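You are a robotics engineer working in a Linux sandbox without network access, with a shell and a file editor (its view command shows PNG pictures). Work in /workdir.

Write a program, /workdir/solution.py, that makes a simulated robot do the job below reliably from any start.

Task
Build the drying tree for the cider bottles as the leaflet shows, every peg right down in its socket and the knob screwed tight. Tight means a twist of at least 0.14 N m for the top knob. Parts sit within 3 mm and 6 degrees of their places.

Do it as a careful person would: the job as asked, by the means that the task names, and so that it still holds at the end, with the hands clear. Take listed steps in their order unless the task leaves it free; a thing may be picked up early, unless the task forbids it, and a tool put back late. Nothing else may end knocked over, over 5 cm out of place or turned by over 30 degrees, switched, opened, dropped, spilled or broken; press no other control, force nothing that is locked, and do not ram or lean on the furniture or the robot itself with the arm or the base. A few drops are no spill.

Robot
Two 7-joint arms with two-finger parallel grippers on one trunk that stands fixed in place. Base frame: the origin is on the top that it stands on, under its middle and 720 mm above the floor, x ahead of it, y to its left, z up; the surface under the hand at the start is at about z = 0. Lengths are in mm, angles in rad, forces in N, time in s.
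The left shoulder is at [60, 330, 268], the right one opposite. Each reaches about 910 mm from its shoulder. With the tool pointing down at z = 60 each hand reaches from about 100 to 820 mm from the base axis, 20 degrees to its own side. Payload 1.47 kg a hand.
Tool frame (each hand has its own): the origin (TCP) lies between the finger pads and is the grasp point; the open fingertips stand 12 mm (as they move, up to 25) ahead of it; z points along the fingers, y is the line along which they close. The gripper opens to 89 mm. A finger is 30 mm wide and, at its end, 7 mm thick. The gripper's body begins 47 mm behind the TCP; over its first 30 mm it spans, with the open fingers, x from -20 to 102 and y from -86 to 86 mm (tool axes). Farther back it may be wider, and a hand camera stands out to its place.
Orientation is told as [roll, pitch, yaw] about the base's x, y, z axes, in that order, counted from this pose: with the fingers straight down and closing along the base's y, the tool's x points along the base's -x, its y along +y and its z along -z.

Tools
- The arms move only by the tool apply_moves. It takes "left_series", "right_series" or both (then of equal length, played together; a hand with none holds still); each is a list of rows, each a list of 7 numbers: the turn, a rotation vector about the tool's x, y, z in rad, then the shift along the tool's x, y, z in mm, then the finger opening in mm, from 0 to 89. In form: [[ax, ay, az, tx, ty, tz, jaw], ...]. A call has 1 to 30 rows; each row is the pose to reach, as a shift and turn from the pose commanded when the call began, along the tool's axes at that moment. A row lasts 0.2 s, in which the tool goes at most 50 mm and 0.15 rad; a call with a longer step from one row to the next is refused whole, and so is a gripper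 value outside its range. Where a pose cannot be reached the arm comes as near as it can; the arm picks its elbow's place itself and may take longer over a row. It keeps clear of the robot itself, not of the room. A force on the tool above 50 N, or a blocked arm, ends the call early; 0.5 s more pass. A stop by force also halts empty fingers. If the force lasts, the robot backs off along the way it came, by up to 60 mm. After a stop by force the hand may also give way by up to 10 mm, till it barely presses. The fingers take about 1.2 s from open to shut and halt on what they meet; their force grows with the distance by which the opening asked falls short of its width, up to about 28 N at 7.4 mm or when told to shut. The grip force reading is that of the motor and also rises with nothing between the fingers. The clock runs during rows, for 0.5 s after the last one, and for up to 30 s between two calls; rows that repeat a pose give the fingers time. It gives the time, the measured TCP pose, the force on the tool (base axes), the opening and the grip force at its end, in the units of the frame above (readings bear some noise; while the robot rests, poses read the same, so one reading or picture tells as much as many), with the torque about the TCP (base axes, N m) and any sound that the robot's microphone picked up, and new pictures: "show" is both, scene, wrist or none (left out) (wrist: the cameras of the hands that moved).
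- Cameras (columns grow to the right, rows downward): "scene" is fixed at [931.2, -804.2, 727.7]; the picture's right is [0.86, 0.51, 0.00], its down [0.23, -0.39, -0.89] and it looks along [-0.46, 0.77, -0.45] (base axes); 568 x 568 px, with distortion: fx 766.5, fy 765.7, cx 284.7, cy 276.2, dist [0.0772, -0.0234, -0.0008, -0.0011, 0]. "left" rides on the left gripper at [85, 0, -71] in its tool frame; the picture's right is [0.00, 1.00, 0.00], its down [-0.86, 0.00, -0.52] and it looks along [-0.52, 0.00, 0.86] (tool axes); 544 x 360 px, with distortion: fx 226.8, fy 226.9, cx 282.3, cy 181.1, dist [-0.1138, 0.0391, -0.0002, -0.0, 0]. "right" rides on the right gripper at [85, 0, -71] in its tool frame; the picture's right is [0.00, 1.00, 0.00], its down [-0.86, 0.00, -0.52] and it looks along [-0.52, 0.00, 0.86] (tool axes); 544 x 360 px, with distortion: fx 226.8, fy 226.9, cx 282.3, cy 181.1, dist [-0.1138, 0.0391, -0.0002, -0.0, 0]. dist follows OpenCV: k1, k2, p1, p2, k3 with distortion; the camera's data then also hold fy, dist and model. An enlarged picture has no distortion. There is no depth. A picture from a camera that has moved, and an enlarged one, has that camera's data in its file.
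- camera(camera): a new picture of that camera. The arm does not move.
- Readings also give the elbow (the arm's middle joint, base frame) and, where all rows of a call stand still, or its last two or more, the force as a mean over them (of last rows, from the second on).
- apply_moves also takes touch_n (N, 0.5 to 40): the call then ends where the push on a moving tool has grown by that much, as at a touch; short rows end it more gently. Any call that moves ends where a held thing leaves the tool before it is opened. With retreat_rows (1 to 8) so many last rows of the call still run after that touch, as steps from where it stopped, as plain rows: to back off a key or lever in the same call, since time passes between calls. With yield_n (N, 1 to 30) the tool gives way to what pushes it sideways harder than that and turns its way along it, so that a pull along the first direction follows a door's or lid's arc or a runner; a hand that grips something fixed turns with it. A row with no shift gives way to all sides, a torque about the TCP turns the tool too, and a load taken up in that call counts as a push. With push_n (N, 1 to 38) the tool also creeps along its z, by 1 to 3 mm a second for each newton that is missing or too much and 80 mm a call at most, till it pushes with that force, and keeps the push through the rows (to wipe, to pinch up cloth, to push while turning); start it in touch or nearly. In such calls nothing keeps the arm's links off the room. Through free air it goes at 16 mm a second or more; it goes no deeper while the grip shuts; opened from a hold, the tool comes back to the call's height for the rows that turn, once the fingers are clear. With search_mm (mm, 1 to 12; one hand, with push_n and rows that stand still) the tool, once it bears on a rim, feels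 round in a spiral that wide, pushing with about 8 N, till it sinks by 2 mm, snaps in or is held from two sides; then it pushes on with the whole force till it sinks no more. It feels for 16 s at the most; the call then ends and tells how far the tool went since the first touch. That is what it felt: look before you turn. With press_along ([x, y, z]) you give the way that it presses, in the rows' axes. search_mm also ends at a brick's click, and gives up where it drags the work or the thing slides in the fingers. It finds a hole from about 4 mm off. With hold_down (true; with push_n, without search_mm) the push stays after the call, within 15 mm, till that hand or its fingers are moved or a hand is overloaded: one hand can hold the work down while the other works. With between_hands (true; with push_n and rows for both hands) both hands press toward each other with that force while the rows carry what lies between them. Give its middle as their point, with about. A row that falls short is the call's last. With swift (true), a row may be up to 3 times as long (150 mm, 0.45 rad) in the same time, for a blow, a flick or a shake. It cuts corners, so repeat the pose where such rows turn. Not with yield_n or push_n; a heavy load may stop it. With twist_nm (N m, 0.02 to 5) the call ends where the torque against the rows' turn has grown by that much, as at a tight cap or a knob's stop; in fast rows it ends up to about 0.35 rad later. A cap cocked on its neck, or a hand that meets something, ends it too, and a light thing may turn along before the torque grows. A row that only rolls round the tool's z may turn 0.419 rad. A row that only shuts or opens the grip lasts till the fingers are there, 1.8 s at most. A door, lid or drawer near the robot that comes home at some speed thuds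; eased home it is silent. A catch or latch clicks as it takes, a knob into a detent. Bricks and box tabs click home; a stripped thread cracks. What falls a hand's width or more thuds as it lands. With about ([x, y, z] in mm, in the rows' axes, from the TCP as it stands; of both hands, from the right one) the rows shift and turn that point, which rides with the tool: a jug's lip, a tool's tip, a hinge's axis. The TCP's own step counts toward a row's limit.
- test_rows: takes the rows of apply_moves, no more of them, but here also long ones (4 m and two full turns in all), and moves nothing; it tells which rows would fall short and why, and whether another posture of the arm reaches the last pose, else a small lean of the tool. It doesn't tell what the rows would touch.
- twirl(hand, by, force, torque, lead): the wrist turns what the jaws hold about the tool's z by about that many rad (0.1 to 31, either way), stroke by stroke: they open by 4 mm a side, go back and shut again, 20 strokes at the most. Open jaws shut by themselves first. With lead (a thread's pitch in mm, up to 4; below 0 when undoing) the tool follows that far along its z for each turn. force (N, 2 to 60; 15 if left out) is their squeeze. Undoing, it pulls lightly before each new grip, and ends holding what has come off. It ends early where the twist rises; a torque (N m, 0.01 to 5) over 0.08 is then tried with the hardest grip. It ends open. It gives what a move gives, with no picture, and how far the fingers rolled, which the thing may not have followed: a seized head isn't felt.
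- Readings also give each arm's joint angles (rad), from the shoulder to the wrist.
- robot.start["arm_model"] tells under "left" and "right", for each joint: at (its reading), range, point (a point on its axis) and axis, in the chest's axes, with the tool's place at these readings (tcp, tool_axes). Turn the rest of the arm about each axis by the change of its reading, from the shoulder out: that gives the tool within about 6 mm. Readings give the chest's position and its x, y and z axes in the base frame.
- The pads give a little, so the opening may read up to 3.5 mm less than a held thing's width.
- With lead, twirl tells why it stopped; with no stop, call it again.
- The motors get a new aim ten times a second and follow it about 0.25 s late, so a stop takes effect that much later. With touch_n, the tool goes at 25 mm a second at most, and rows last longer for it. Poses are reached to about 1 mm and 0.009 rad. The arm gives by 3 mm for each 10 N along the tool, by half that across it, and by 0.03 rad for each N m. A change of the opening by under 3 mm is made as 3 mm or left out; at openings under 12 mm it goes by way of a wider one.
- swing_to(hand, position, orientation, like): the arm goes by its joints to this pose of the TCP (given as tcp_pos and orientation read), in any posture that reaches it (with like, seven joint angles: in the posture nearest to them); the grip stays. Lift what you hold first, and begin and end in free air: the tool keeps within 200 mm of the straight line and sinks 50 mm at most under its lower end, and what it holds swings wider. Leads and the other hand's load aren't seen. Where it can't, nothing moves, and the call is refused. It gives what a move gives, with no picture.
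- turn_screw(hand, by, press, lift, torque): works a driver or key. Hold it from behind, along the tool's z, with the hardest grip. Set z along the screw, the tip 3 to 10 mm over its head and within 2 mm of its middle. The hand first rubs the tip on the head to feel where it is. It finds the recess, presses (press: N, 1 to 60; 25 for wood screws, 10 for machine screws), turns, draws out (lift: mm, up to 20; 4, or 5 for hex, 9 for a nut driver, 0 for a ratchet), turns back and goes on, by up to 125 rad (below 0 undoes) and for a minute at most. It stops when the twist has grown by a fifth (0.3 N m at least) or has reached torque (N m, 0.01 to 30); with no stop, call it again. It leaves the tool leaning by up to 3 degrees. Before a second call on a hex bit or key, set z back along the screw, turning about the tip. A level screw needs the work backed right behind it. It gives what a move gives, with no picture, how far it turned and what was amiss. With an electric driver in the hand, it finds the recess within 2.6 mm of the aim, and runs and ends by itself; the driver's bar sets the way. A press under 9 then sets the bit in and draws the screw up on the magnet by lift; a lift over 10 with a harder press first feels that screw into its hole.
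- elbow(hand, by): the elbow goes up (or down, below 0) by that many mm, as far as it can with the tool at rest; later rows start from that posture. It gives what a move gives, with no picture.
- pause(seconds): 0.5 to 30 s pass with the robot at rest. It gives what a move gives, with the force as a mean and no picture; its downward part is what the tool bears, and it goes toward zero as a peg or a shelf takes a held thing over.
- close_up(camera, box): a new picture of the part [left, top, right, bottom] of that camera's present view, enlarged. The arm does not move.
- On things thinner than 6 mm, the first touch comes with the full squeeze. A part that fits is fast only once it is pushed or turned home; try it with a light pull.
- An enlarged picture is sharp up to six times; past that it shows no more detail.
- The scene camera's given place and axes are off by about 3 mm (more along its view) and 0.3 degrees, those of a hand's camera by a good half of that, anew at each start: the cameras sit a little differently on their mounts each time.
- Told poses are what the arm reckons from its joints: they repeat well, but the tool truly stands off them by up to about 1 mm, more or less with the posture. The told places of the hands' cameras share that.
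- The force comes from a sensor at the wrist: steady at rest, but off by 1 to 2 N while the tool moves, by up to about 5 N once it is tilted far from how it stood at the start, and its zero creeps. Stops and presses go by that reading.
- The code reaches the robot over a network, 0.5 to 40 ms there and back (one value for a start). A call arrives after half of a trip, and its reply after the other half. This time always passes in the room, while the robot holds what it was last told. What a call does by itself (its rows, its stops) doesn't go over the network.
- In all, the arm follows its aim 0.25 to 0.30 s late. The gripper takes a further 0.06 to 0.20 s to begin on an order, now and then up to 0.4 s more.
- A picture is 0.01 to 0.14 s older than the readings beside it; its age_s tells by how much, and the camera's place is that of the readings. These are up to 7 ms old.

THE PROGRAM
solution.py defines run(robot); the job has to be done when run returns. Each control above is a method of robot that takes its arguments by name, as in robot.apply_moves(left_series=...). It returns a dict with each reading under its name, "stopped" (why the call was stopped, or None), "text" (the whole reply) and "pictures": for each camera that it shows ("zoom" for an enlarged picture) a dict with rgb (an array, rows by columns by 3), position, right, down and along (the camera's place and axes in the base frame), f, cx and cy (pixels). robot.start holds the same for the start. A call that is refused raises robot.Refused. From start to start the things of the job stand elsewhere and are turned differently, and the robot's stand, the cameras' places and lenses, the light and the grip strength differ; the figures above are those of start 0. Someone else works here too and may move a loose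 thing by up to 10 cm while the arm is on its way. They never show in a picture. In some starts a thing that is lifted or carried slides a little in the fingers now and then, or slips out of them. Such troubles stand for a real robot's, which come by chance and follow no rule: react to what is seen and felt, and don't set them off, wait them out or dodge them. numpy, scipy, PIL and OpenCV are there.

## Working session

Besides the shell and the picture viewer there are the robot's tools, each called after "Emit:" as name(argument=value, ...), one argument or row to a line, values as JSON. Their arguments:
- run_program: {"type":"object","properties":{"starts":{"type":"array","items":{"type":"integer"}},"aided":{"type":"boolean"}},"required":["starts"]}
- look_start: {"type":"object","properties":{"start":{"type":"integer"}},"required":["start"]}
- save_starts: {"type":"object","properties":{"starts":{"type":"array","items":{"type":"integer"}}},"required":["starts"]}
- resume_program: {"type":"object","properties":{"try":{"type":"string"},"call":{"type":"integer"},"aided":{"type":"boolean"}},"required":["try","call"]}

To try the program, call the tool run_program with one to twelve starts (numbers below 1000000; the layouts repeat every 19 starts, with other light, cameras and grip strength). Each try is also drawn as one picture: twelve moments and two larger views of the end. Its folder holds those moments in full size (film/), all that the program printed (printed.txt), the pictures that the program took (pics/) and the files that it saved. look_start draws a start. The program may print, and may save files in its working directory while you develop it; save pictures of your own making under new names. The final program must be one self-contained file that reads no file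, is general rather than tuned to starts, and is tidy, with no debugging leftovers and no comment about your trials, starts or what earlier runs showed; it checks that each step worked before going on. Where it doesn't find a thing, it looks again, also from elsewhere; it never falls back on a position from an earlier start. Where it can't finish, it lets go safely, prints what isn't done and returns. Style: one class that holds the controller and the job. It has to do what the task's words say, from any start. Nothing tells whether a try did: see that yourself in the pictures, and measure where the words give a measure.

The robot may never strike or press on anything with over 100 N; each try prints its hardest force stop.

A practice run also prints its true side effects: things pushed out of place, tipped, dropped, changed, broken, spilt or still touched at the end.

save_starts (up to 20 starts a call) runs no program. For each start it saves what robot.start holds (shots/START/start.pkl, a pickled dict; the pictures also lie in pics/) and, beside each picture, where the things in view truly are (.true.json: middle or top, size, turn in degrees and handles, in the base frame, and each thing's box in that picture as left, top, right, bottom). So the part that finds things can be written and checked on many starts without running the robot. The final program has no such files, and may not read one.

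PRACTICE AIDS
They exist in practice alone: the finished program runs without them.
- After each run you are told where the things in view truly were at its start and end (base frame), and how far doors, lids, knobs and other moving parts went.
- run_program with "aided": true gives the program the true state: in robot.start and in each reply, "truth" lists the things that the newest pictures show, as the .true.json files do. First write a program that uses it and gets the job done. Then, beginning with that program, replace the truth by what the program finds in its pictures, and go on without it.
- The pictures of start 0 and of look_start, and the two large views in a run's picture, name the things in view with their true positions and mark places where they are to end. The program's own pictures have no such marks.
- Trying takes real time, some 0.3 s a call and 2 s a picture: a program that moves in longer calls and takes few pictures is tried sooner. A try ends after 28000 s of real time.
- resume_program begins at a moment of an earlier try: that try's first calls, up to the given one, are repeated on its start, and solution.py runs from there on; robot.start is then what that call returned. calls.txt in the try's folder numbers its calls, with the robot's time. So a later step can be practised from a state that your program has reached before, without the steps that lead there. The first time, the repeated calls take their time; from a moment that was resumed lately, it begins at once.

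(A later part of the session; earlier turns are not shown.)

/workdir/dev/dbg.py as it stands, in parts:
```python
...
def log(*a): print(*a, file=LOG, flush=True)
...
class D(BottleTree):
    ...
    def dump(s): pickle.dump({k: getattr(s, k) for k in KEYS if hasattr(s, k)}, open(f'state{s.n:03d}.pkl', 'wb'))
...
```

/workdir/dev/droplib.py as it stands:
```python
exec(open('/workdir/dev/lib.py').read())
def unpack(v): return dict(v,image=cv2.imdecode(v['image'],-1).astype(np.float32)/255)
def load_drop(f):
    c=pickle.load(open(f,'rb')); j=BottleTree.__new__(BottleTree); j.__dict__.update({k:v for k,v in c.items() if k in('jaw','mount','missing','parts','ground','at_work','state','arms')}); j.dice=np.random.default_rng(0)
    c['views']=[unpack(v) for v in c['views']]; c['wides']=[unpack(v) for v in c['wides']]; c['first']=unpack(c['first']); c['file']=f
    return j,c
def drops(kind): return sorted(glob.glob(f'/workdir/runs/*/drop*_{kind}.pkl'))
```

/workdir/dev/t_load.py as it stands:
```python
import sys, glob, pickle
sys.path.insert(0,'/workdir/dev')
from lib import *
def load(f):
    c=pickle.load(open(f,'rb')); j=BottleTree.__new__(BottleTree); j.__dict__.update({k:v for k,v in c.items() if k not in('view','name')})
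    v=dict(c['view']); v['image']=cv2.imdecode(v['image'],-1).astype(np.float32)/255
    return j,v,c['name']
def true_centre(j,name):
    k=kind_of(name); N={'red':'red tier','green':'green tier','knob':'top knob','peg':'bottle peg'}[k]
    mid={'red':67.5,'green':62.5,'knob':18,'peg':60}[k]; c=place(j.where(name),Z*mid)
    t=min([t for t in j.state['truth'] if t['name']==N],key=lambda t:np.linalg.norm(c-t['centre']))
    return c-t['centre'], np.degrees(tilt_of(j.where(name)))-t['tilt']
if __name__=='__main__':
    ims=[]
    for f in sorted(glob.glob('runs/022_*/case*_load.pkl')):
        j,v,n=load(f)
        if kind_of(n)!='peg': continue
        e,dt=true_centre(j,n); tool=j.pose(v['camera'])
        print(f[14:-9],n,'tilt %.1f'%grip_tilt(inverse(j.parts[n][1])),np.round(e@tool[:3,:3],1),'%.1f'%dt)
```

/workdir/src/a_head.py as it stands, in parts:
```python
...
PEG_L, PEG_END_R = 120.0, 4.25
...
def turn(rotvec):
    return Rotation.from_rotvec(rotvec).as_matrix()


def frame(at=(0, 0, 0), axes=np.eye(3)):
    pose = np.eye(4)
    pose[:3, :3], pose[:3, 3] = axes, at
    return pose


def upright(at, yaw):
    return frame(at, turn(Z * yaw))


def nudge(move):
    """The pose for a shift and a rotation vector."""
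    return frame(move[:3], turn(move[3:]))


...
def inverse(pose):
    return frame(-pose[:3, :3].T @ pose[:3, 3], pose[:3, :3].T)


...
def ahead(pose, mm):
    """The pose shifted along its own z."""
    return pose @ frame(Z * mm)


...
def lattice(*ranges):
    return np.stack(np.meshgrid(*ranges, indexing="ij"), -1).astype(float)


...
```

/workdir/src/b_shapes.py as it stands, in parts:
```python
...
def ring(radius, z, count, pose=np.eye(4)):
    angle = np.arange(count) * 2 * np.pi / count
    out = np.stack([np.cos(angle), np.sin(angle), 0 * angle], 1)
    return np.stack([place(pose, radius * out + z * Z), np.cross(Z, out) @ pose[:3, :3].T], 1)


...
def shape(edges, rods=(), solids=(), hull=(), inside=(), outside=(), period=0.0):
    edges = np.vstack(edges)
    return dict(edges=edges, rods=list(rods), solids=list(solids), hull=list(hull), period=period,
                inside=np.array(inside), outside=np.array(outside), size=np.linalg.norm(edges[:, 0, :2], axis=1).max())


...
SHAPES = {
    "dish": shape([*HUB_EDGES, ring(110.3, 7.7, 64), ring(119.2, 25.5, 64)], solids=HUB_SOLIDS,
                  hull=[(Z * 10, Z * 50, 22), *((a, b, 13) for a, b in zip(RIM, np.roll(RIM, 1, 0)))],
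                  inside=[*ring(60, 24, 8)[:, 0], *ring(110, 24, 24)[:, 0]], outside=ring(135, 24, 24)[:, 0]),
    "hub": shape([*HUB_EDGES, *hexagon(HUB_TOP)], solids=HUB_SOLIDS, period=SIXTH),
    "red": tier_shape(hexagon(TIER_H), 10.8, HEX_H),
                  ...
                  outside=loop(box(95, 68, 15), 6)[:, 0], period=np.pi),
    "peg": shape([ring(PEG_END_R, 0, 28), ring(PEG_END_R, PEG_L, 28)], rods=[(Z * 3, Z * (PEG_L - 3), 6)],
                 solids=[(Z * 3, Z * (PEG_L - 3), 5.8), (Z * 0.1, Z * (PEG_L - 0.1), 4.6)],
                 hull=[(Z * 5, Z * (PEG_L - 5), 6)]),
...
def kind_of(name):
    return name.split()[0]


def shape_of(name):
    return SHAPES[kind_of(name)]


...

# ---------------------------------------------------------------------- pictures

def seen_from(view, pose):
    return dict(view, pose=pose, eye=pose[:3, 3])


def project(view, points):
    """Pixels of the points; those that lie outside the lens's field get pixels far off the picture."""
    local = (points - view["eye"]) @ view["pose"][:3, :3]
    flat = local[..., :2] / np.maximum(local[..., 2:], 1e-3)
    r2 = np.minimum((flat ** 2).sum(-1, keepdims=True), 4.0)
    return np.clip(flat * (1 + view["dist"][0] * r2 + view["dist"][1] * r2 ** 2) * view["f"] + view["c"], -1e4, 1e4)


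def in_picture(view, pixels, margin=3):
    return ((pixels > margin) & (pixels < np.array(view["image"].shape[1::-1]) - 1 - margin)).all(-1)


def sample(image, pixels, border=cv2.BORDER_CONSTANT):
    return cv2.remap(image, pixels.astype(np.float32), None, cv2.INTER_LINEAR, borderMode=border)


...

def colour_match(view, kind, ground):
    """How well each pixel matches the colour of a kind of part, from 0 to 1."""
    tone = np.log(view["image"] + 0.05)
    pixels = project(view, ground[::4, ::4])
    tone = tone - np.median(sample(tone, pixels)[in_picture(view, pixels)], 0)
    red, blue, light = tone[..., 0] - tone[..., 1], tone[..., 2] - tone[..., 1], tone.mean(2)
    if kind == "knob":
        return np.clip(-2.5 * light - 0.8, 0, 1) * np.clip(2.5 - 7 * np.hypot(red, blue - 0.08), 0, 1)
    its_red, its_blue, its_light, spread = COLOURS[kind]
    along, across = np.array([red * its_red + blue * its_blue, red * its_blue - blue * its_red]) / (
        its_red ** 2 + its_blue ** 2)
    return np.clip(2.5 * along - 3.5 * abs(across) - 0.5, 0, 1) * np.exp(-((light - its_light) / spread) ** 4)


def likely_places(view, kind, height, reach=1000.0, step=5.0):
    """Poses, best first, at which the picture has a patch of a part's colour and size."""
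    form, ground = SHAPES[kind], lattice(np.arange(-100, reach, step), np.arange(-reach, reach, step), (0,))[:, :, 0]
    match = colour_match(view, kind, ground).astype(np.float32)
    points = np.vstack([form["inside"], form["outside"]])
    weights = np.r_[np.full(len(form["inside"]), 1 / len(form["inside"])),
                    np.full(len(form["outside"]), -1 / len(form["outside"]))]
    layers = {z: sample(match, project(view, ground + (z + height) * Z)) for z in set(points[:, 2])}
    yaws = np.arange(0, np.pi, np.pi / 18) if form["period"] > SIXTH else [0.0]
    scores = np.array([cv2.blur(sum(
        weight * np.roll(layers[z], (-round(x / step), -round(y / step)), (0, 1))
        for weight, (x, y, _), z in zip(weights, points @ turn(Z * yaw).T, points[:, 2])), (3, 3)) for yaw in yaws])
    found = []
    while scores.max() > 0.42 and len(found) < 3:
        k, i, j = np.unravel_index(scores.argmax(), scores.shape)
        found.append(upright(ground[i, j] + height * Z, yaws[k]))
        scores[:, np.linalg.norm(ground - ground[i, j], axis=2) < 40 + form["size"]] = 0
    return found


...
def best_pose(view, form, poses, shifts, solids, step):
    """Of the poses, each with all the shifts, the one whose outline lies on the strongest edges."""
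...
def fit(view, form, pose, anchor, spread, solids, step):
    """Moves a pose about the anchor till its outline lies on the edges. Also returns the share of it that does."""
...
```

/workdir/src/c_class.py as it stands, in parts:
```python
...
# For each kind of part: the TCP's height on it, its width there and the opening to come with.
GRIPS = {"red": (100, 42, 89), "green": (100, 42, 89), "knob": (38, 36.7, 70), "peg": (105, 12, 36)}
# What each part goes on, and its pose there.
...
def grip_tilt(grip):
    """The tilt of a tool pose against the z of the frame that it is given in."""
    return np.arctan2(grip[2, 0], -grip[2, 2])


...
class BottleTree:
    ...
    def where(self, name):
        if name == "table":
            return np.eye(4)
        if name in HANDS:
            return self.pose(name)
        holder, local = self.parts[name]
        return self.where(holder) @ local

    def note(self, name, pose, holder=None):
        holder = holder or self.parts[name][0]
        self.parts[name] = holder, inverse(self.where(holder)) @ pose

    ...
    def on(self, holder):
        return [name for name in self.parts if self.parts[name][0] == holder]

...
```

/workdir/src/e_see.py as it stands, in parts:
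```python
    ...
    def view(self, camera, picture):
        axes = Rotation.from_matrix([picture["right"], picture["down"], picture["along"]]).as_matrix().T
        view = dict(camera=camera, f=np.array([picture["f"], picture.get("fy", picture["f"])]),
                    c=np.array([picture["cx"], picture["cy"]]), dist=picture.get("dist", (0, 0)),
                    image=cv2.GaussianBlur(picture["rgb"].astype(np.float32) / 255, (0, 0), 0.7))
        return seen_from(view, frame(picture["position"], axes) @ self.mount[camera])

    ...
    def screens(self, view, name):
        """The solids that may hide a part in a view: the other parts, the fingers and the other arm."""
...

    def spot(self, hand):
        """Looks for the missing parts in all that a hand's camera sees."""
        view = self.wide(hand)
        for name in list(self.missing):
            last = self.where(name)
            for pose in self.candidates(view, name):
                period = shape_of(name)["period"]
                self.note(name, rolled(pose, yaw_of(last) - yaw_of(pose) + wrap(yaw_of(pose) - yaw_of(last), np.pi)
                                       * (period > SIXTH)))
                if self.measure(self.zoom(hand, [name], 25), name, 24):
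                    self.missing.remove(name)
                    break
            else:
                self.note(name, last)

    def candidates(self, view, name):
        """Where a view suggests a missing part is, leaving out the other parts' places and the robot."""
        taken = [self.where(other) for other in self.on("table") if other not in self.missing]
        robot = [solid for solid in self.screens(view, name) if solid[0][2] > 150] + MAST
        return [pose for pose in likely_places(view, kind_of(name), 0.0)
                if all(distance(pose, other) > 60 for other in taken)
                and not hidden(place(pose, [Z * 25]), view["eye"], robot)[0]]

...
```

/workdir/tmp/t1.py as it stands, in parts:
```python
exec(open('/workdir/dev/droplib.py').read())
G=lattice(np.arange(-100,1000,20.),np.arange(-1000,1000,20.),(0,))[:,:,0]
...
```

View /workdir/tmp/a.png

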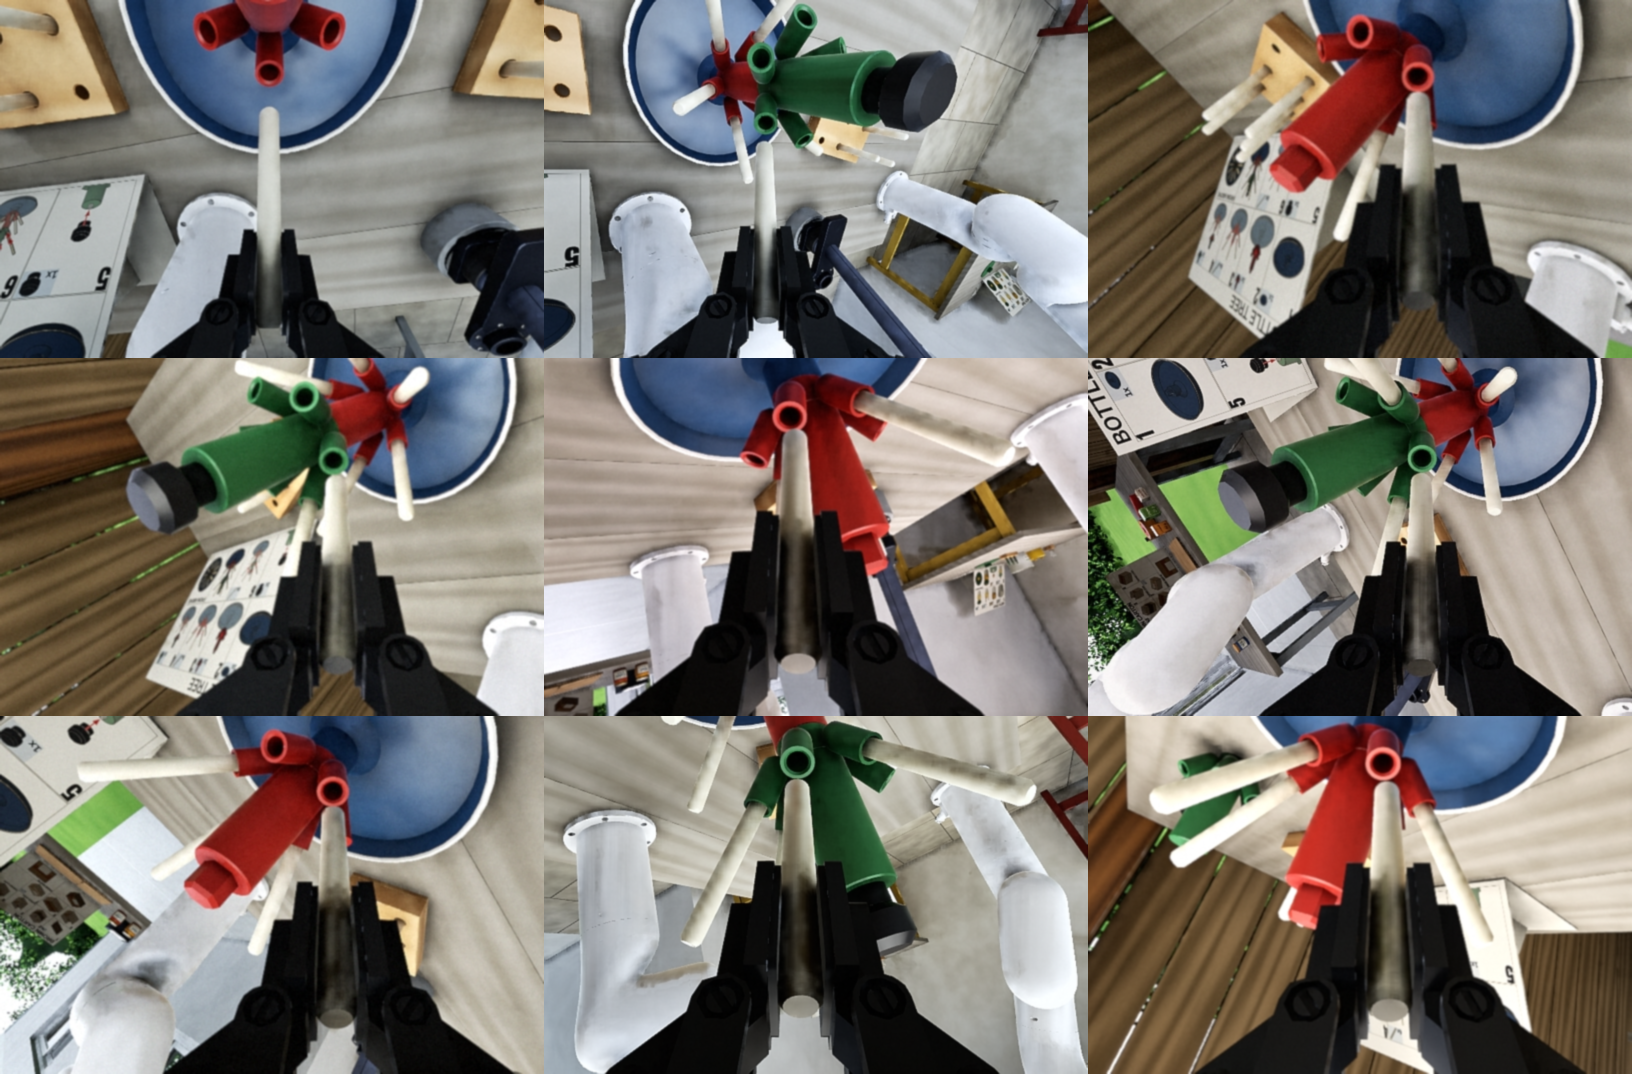

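```bash
cd /workdir && python - <<'E'
import re
p='src/b_shapes.py'; s=open(p).read()
s=s.replace('''    "peg": shape([ring(PEG_END_R, 0, 28), ring(PEG_END_R, PEG_L, 28)], rods=[(Z * 3, Z * (PEG_L - 3), 6)],
                 solids=[(Z * 3, Z * (PEG_L - 3), 5.8), (Z * 0.1, Z * (PEG_L - 0.1), 4.6)],''','''    "peg": shape([ring(6, 2, 28), ring(PEG_END_R, PEG_L, 28)], rods=[(Z * 2, Z * (PEG_L - 2), 6)],
                 solids=[(Z * 2, Z * (PEG_L - 2), 5.8), (Z * 0.1, Z * (PEG_L - 0.1), 4.1)],''')
open(p,'w').write(s)
E
cat > dev/t_load2.py <<'E'
exec(open('/workdir/dev/t_load.py').read().split("if __name__")[0])
def measure_load(self, view, hand):
    name, = self.on(hand)
    form, pose, solids = shape_of(name), self.where(name), self.screens(view, name)
    anchor = self.pose(hand) @ frame(axes=turn(Y * -grip_tilt(inverse(self.parts[name][1]))))
    spread = (0.5, 0.5, 2, 0.004, 0.008, 0.02)
    found, share = fit(view, form, pose, anchor, spread, solids, 1.5)
    poses = [anchor @ nudge((0, 0, down, 0, angle, 0)) @ inverse(anchor) @ pose for down in range(4, 38, 2) for angle in (-0.04,0,0.04)]
    slid = best_pose(view, form, poses, np.zeros((1,3)), solids, 2.0)
    slid, its_share = fit(view, form, slid, anchor, spread, solids, 1.5)
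    return anchor, found, share, slid, its_share
fs=sorted(glob.glob('runs/022_*/case*_load.pkl'))+sorted(glob.glob('runs/023_*/case*_slid.pkl'))
rows=[]
for f in fs:
    j,v,n=load(f); h=v['camera']; P0=j.where(n); out=[]
    for s in (0,6,24):
        j.note(n,ahead(P0,s)); a,p1,s1,p2,s2=measure_load(j,v,h)
        e=lambda p:(p[:3,3]-P0[:3,3])@a[:3,:3]
        out+=[s1,s2,*e(p1),*e(p2)]
    j.note(n,P0); rows.append((f[5:-9],n,np.array(out),true_centre(j,n)[0]@a[:3,:3]))
pickle.dump(rows,open('tmp/rows.pkl','wb'))
for k in ('peg','red','green','knob'):
    R=np.array([r[2] for r in rows if kind_of(r[1])==k and r[0][:3]=='022']); print(k,len(R))
    for i,s in enumerate((0,6,24)):
        B=R[:,8*i:8*i+8]; print(' ',s,'s1',np.percentile(B[:,0],(0,10,50,100)),'s2',np.percentile(B[:,1],(0,10,50,100)),'d',np.percentile(B[:,1]-B[:,0],(0,10,50,100)),'e1',abs(B[:,2:5]).max(0),'e2',np.percentile(abs(B[:,5:8]),90,axis=0),abs(B[:,5:8]).max(0))
for r in rows[-3:]: print(r[0],r[1],r[2][:8],r[3])
E
time OMP_NUM_THREADS=1 python dev/t_load2.py
```

```text
peg 69
  0 s1 [0.45 0.64 0.87 0.93] s2 [0.44 0.53 0.65 0.82] d [-0.41 -0.32 -0.17  0.1 ] e1 [1.51 1.36 1.4 ] e2 [ 4.37  0.73 24.87] [ 5.26  1.29 34.41]
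  6 s1 [0.42 0.5  0.61 0.76] s2 [0.44 0.72 0.88 0.93] d [-0.09  0.03  0.23  0.49] e1 [2.64 1.35 6.51] e2 [1.61 0.92 1.2 ] [4.97 1.37 4.25]
  24 s1 [0.28 0.42 0.55 0.75] s2 [0.53 0.7  0.87 0.93] d [-0.03  0.12  0.3   0.48] e1 [ 0.81  1.42 25.2 ] e2 [3.53 0.94 2.06] [ 5.43  1.37 12.02]
red 9
  0 s1 [0.3  0.33 0.68 0.78] s2 [0.44 0.46 0.5  0.78] d [-0.26 -0.25 -0.2   0.47] e1 [1.06 0.51 0.52] e2 [ 4.2   0.64 25.48] [ 4.47  0.68 25.91]
  6 s1 [0.34 0.34 0.38 0.43] s2 [0.56 0.57 0.76 0.78] d [0.17 0.18 0.33 0.43] e1 [0.54 0.38 6.42] e2 [ 2.5   0.65 25.48] [ 4.03  0.67 25.9 ]
  24 s1 [0.24 0.25 0.28 0.39] s2 [0.27 0.34 0.71 0.78] d [0.03 0.06 0.37 0.51] e1 [ 0.52  0.3  24.32] e2 [ 3.27  0.53 11.87] [ 3.35  0.67 11.99]
green 5
  0 s1 [0.53 0.64 0.84 0.89] s2 [0.5  0.5  0.53 0.59] d [-0.34 -0.34 -0.33  0.06] e1 [0.49 0.73 0.61] e2 [3.36 0.39 3.78] [3.53 0.43 4.01]
  6 s1 [0.35 0.37 0.47 0.48] s2 [0.82 0.83 0.85 0.89] d [0.37 0.38 0.42 0.47] e1 [0.49 0.55 5.96] e2 [2.7  0.78 0.53] [4.17 0.81 0.63]
  24 s1 [0.33 0.33 0.35 0.39] s2 [0.71 0.72 0.85 0.89] d [0.35 0.36 0.5  0.55] e1 [ 0.74  0.21 24.44] e2 [3.05 0.71 1.15] [3.82 0.73 1.35]
knob 5
  0 s1 [0.76 0.78 0.82 0.84] s2 [0.21 0.22 0.3  0.34] d [-0.62 -0.61 -0.54 -0.45] e1 [0.83 1.02 0.68] e2 [ 2.11  0.43 26.17] [ 2.19  0.58 27.71]
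  6 s1 [0.15 0.16 0.18 0.36] s2 [0.74 0.77 0.82 0.85] d [0.38 0.48 0.63 0.68] e1 [0.52 0.3  6.47] e2 [0.76 0.85 0.63] [0.83 1.02 0.68]
  24 s1 [0.27 0.28 0.34 0.42] s2 [0.7  0.74 0.81 0.83] d [0.27 0.34 0.47 0.54] e1 [ 0.34  0.19 24.38] e2 [0.7  0.87 0.61] [0.83 1.03 0.68]
023_start27/case019 red [ 0.4   0.6  -0.37 -0.08 -0.24  4.03  0.66 25.62] [ -1.07  -0.41 -22.8 ]
023_start27/case155 knob [ 0.44  0.86  0.31 -0.09 -0.36 -0.17  0.72  5.28] [ 1.07  0.02 -5.3 ]
023_start34/case155 knob [ 0.51  0.87  0.01 -0.1   0.81 -1.21 -1.18  2.76] [ 0.67 -0.39 -3.61]
real	0m48.529s
user	0m46.689s
sys	0m1.819s
```

```bash
cd /workdir && sed -i 's/for angle in (-0.04,0,0.04)\]/for angle in (0,)]/' dev/t_load2.py && time OMP_NUM_THREADS=1 python dev/t_load2.py && python - <<'E'
import pickle,numpy as np
np.set_printoptions(suppress=True,precision=2,linewidth=200)
for r in pickle.load(open('/workdir/tmp/rows.pkl','rb')):
    o=r[2]
    if r[1][:3]!='peg' and r[1]!='knob' or o[1]-o[0]>-0.03 or o[17]-o[16]<0.1: print(r[0],r[1],o[:8],'|',o[16:18],o[21:],r[3])
E
```

```text
peg 69
  0 s1 [0.45 0.64 0.87 0.93] s2 [0.38 0.49 0.62 0.79] d [-0.55 -0.34 -0.22  0.05] e1 [1.51 1.36 1.4 ] e2 [ 1.35  0.69 34.27] [ 2.13  0.96 34.95]
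  6 s1 [0.42 0.5  0.61 0.76] s2 [0.46 0.68 0.88 0.93] d [-0.09  0.03  0.23  0.49] e1 [2.64 1.35 6.51] e2 [0.99 0.92 1.02] [1.51 1.37 2.33]
  24 s1 [0.28 0.42 0.55 0.75] s2 [0.45 0.68 0.88 0.93] d [-0.3  0.1  0.3  0.6] e1 [ 0.81  1.42 25.2 ] e2 [0.9  0.91 1.2 ] [ 1.52  1.37 12.21]
red 9
  0 s1 [0.3  0.33 0.68 0.78] s2 [0.42 0.47 0.55 0.78] d [-0.31 -0.24 -0.14  0.47] e1 [1.06 0.51 0.52] e2 [ 1.58  0.24 25.48] [ 2.14  0.4  25.91]
  6 s1 [0.34 0.34 0.38 0.43] s2 [0.54 0.56 0.76 0.78] d [0.15 0.17 0.33 0.43] e1 [0.54 0.38 6.42] e2 [ 1.27  0.53 25.48] [ 2.12  0.67 25.9 ]
  24 s1 [0.24 0.25 0.28 0.39] s2 [0.33 0.34 0.71 0.78] d [0.05 0.09 0.37 0.51] e1 [ 0.52  0.3  24.32] e2 [ 1.03  0.52 12.02] [ 1.08  0.67 12.08]
green 5
  0 s1 [0.53 0.64 0.84 0.89] s2 [0.41 0.43 0.51 0.59] d [-0.42 -0.41 -0.38  0.06] e1 [0.49 0.73 0.61] e2 [1.16 0.13 4.1 ] [1.31 0.16 4.16]
  6 s1 [0.35 0.37 0.47 0.48] s2 [0.52 0.64 0.84 0.89] d [0.05 0.19 0.42 0.47] e1 [0.49 0.55 5.96] e2 [0.46 0.71 1.3 ] [0.49 0.73 1.92]
  24 s1 [0.33 0.33 0.35 0.39] s2 [0.52 0.64 0.85 0.89] d [0.17 0.28 0.5  0.55] e1 [ 0.74  0.21 24.44] e2 [0.46 0.71 1.29] [0.49 0.73 1.91]
knob 5
  0 s1 [0.76 0.78 0.82 0.84] s2 [0.2  0.21 0.28 0.37] d [-0.62 -0.62 -0.54 -0.44] e1 [0.83 1.02 0.68] e2 [ 0.34  0.44 26.55] [ 0.37  0.46 28.35]
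  6 s1 [0.15 0.16 0.18 0.36] s2 [0.74 0.77 0.82 0.84] d [0.38 0.47 0.65 0.68] e1 [0.52 0.3  6.47] e2 [0.67 0.87 0.63] [0.83 1.03 0.68]
  24 s1 [0.27 0.28 0.34 0.42] s2 [0.75 0.78 0.81 0.83] d [0.33 0.37 0.47 0.54] e1 [ 0.34  0.19 24.38] e2 [0.67 0.87 0.63] [0.83 1.03 0.68]
023_start27/case019 red [ 0.4   0.59 -0.37 -0.08 -0.24  0.32 -0.1  25.6 ] [ -1.07  -0.41 -22.8 ]
023_start27/case155 knob [ 0.44  0.84  0.31 -0.09 -0.36  0.44  0.73  5.19] [ 1.07  0.02 -5.3 ]
023_start34/case155 knob [ 0.51  0.82  0.01 -0.1   0.81 -0.78 -1.16  3.12] [ 0.67 -0.39 -3.61]
022_start19/case056 red [ 0.76  0.54  0.5   0.36 -0.14 -0.94  0.2   4.12] | [0.39 0.76] [ 0.51  0.36 -0.14] [-0.34 -0.7  -0.04]
022_start19/case168 peg 11 [ 0.67  0.62 -0.88  0.61  0.2   0.11  0.29 34.46] | [0.7  0.69] [  0.59   0.56 -12.21] [0.78 0.49 0.56]
022_start19/case217 green [0.53 0.59 0.33 0.11 0.61 0.49 0.16 4.01] | [0.35 0.52] [0.43 0.07 1.91] [-1.92  0.62 -0.37]
022_start19/case370 peg 3 [ 0.75  0.63 -0.34  0.29  0.25 -0.02  0.41  5.83] | [0.7  0.71] [-0.34  0.3   0.24] [-0.08  1.31 -0.33]
022_start19/case412 peg 9 [ 0.71  0.43 -0.98  1.36 -0.55  0.06  0.67  4.19] | [0.62 0.69] [-0.47  1.37 -1.71] [1.96 0.45 0.92]
022_start20/case057 red [ 0.71  0.53  1.06 -0.51  0.14 -0.55 -0.07  3.98] | [0.32 0.71] [ 1.08 -0.49  0.15] [-0.7   0.42 -0.25]
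022_start20/case181 peg 8 [ 0.45  0.47 -0.01 -0.3   0.14  0.01 -0.1  34.  ] | [0.63 0.47] [ 0.04 -0.29  0.14] [ 7.02 -1.33  1.1 ]
022_start20/case231 green [ 0.82  0.41 -0.38 -0.66 -0.18  0.59 -0.05  3.29] | [0.38 0.82] [-0.38 -0.66 -0.17] [0.88 0.08 0.33]
022_start20/case347 peg 5 [ 0.64  0.62 -0.51 -0.03 -0.3   2.1  -0.42 33.5 ] | [0.45 0.67] [-0.5   0.01 -0.31] [-3.16 -0.75  3.41]
022_start20/case400 peg 7 [ 0.56  0.54 -0.17 -0.83  0.43 -0.6  -0.74  7.73] | [0.3 0.9] [-0.31 -0.86  0.89] [-0.29  0.07  0.28]
022_start22/case057 red [ 0.73  0.42 -0.59 -0.07  0.12 -0.07  0.06  3.72] | [0.27 0.73] [-0.58 -0.03  0.14] [0.28 0.06 0.39]
022_start22/case210 green [ 0.88  0.47 -0.24  0.29  0.15 -0.59  0.08  3.92] | [0.33 0.88] [-0.24  0.29  0.16] [-0.43 -0.68  0.02]
022_start22/case285 peg 11 [ 0.61  0.56 -0.37  0.17 -0.1   0.21  0.03 34.58] | [0.57 0.61] [-0.42  0.15 -0.1 ] [-2.14  0.37  6.27]
022_start23/case078 red [ 0.78  0.57  0.16  0.    0.52 -1.44  0.08  4.31] | [0.39 0.78] [ 0.16 -0.    0.52] [-0.77 -0.4  -0.25]
022_start23/case238 green [ 0.89  0.51  0.25  0.73  0.37 -0.93 -0.08  3.48] | [0.39 0.89] [0.25 0.73 0.37] [-0.55  0.06 -0.43]
022_start24/case062 red [ 0.3   0.77  0.34  0.17  0.07 -0.85  0.4  25.91] | [0.24 0.33] [-0.71  0.32 12.01] [ -1.2    0.01 -26.19]
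022_start24/case071 red [ 0.33  0.78 -0.03 -0.25  0.4   2.14  0.   25.38] | [0.28 0.34] [-0.41  0.18 12.08] [ -1.13   1.1  -25.58]
022_start24/case073 red [ 0.46  0.55 -0.11  0.24  0.23 -1.02  0.11  4.68] | [0.26 0.54] [-1.02  0.12  4.65] [ 3.17  0.72 -8.81]
022_start24/case075 red [ 0.68  0.55  0.11 -0.41  0.27 -0.98  0.01  3.68] | [0.26 0.77] [-0.36 -0.67  1.17] [ 0.09  1.64 -1.16]
022_start24/case224 green [ 0.84  0.53  0.49  0.67  0.07 -1.31  0.04  4.16] | [0.34 0.85] [0.49 0.67 0.06] [-1.44  0.94  0.19]
022_start24/case343 peg 0 [ 0.59  0.64 -1.01 -0.45 -0.64 -0.3  -0.94 34.95] | [0.53 0.73] [-0.56 -0.44 -2.32] [-0.95 -0.01  0.82]
022_start24/case345 peg 0 [ 0.51  0.5  -0.4  -0.06 -0.3  -0.06  0.17 33.61] | [0.75 0.45] [ -0.43   0.06 -10.07] [ 0.38 -1.13  5.62]
022_start32/case055 red [ 0.51  0.48 -0.57  0.46  0.2  -0.29  0.19  3.62] | [0.32 0.58] [0.   0.21 2.26] [-0.11 -0.25 -1.78]
023_start27/case019 red [ 0.4   0.59 -0.37 -0.08 -0.24  0.32 -0.1  25.6 ] | [0.31 0.46] [ 0.02  0.01 -2.07] [ -1.07  -0.41 -22.8 ]
023_start27/case155 knob [ 0.44  0.84  0.31 -0.09 -0.36  0.44  0.73  5.19] | [0.31 0.84] [0.44 0.73 5.19] [ 1.07  0.02 -5.3 ]
023_start34/case155 knob [ 0.51  0.82  0.01 -0.1   0.81 -0.78 -1.16  3.12] | [0.26 0.57] [-0.3  -1.02  2.57] [ 0.67 -0.39 -3.61]
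real	0m30.872s
user	0m28.935s
sys	0m1.919s
```

```bash
cd /workdir && python - <<'E'
p='src/e_see.py'; s=open(p).read()
a=s.index('    def measure_load'); b=s.index('    def spot')
s=s[:a]+'''    def measure_load(self, view, hand):
        """Notes how the held part sits in the fingers: it may have slid down between the pads."""
        name, = self.on(hand)
        form, pose, solids = shape_of(name), self.where(name), self.screens(view, name)
        anchor = self.pose(hand) @ frame(axes=turn(-Y * grip_tilt(inverse(self.parts[name][1]))))
        slid = best_pose(view, form, [ahead(pose, -mm) for mm in range(4, 38, 2)], np.zeros((1, 3)), solids, 2.0)
        (pose, share), (slid, its_share) = (
            fit(view, form, guess, anchor, (0.5, 0.5, 2, 0.004, 0.008, 0.02), solids, 1.5) for guess in (pose, slid))
        if its_share > share + 0.1:
            self.note(name, slid)
        elif share > 0.45:
            self.note(name, pose)

'''+s[b:]
open(p,'w').write(s)
p='src/c_class.py'; s=open(p).read()
s=s.replace('GRIPS = {"red": (100, 42, 89), "green": (100, 42, 89), "knob": (38, 36.7, 70), "peg": (105, 12, 36)}','GRIPS = {"red": (95, 42, 89), "green": (95, 42, 89), "knob": (33, 36.7, 70), "peg": (105, 12, 36)}')
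open(p,'w').write(s)
p='src/b_shapes.py'; s=open(p).read()
s=s.replace('''def colour_match(view, kind, ground):
    """How well each pixel matches the colour of a kind of part, from 0 to 1."""
    tone = np.log(view["image"] + 0.05)
    pixels = project(view, ground[::4, ::4])
    tone = tone - np.median(sample(tone, pixels)[in_picture(view, pixels)], 0)
''','''def table_colour(view):
    pixels = project(view, GROUND[::4, ::4])
    return np.median(sample(view["image"], pixels)[in_picture(view, pixels)], 0)


def colour_match(view, kind, table):
    """How well each pixel matches the colour of a kind of part, from 0 to 1."""
    tone = np.log((view["image"] + 0.05) / (table + 0.05))
''')
s=s.replace('''def likely_places(view, kind, height, reach=1000.0, step=5.0):
    """Poses, best first, at which the picture has a patch of a part's colour and size."""
    form, ground = SHAPES[kind], lattice(np.arange(-100, reach, step), np.arange(-reach, reach, step), (0,))[:, :, 0]
    match = colour_match(view, kind, ground).astype(np.float32)
''','''def likely_places(view, kind, form):
    """Poses on the table, best first, at which the picture has a patch of a part's colour and this shape."""
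    match = colour_match(view, kind, table_colour(view)).astype(np.float32)
''')
s=s.replace('''project(view, ground + (z + height) * Z))''','''project(view, GROUND + z * Z))''')
s=s.replace('(-round(x / step), -round(y / step))','(-round(x / CELL), -round(y / CELL))')
s=s.replace('''upright(ground[i, j] + height * Z, yaws[k]))
        scores[:, np.linalg.norm(ground - ground[i, j], axis=2)''','''upright(GROUND[i, j], yaws[k]))
        scores[:, np.linalg.norm(GROUND - GROUND[i, j], axis=2)''')
s=s.replace('''# ---------------------------------------------------------------------- pictures
''','''# ---------------------------------------------------------------------- pictures

CELL = 5.0
GROUND = lattice(np.arange(-100, 1000, CELL), np.arange(-1000, 1000, CELL), (0,))[:, :, 0]

''')
open(p,'w').write(s)
p='src/e_see.py'; s=open(p).read()
s=s.replace('likely_places(view, kind_of(name), 0.0)','likely_places(view, kind_of(name), shape_of(name))')
open(p,'w').write(s)
E
cat > dev/t_drop0.py <<'E'
exec(open('/workdir/dev/droplib.py').read())
k=sys.argv[1]; rows=[]
for f in drops(k):
    j,c=load_drop(f); t=table_colour(c['wides'][0]); print(f[14:],c['truth']['centre'],c['truth']['tilt'],t)
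    rows.append(np.hstack([cv2.resize(x,(272,180),interpolation=cv2.INTER_AREA) for v in c['views'] for x in (v['image'],np.repeat(colour_match(v,k,t)[...,None],3,2))]))
cv2.imwrite('tmp/a.png',(np.vstack(rows)*255).astype(np.uint8)[...,::-1])
E
OMP_NUM_THREADS=1 python dev/t_drop0.py knob
```

```text
026_start19/drop032_knob.pkl [372.0, 169.0, 26.0] 88 [0.56 0.57 0.57]
026_start20/drop031_knob.pkl [251.0, 100.0, 26.0] 69 [0.47 0.46 0.41]
026_start21/drop029_knob.pkl [529.0, 294.0, 48.0] 71 [0.57 0.53 0.52]
026_start22/drop029_knob.pkl [332.0, 277.0, 18.0] 180 [0.62 0.57 0.54]
026_start23/drop029_knob.pkl [597.0, 282.0, 18.0] 67 [0.54 0.52 0.48]
026_start24/drop033_knob.pkl [507.0, 50.0, 26.0] 180 [0.58 0.54 0.48]
026_start25/drop031_knob.pkl [615.0, 34.0, 18.0] 180 [0.52 0.48 0.42]
026_start26/drop031_knob.pkl [740.0, 277.0, 18.0] 67 [0.51 0.48 0.45]
026_start27/drop031_knob.pkl [726.0, 321.0, 18.0] 180 [0.5  0.44 0.35]
026_start28/drop031_knob.pkl [415.0, -154.0, 18.0] 180 [0.55 0.5  0.4 ]
```

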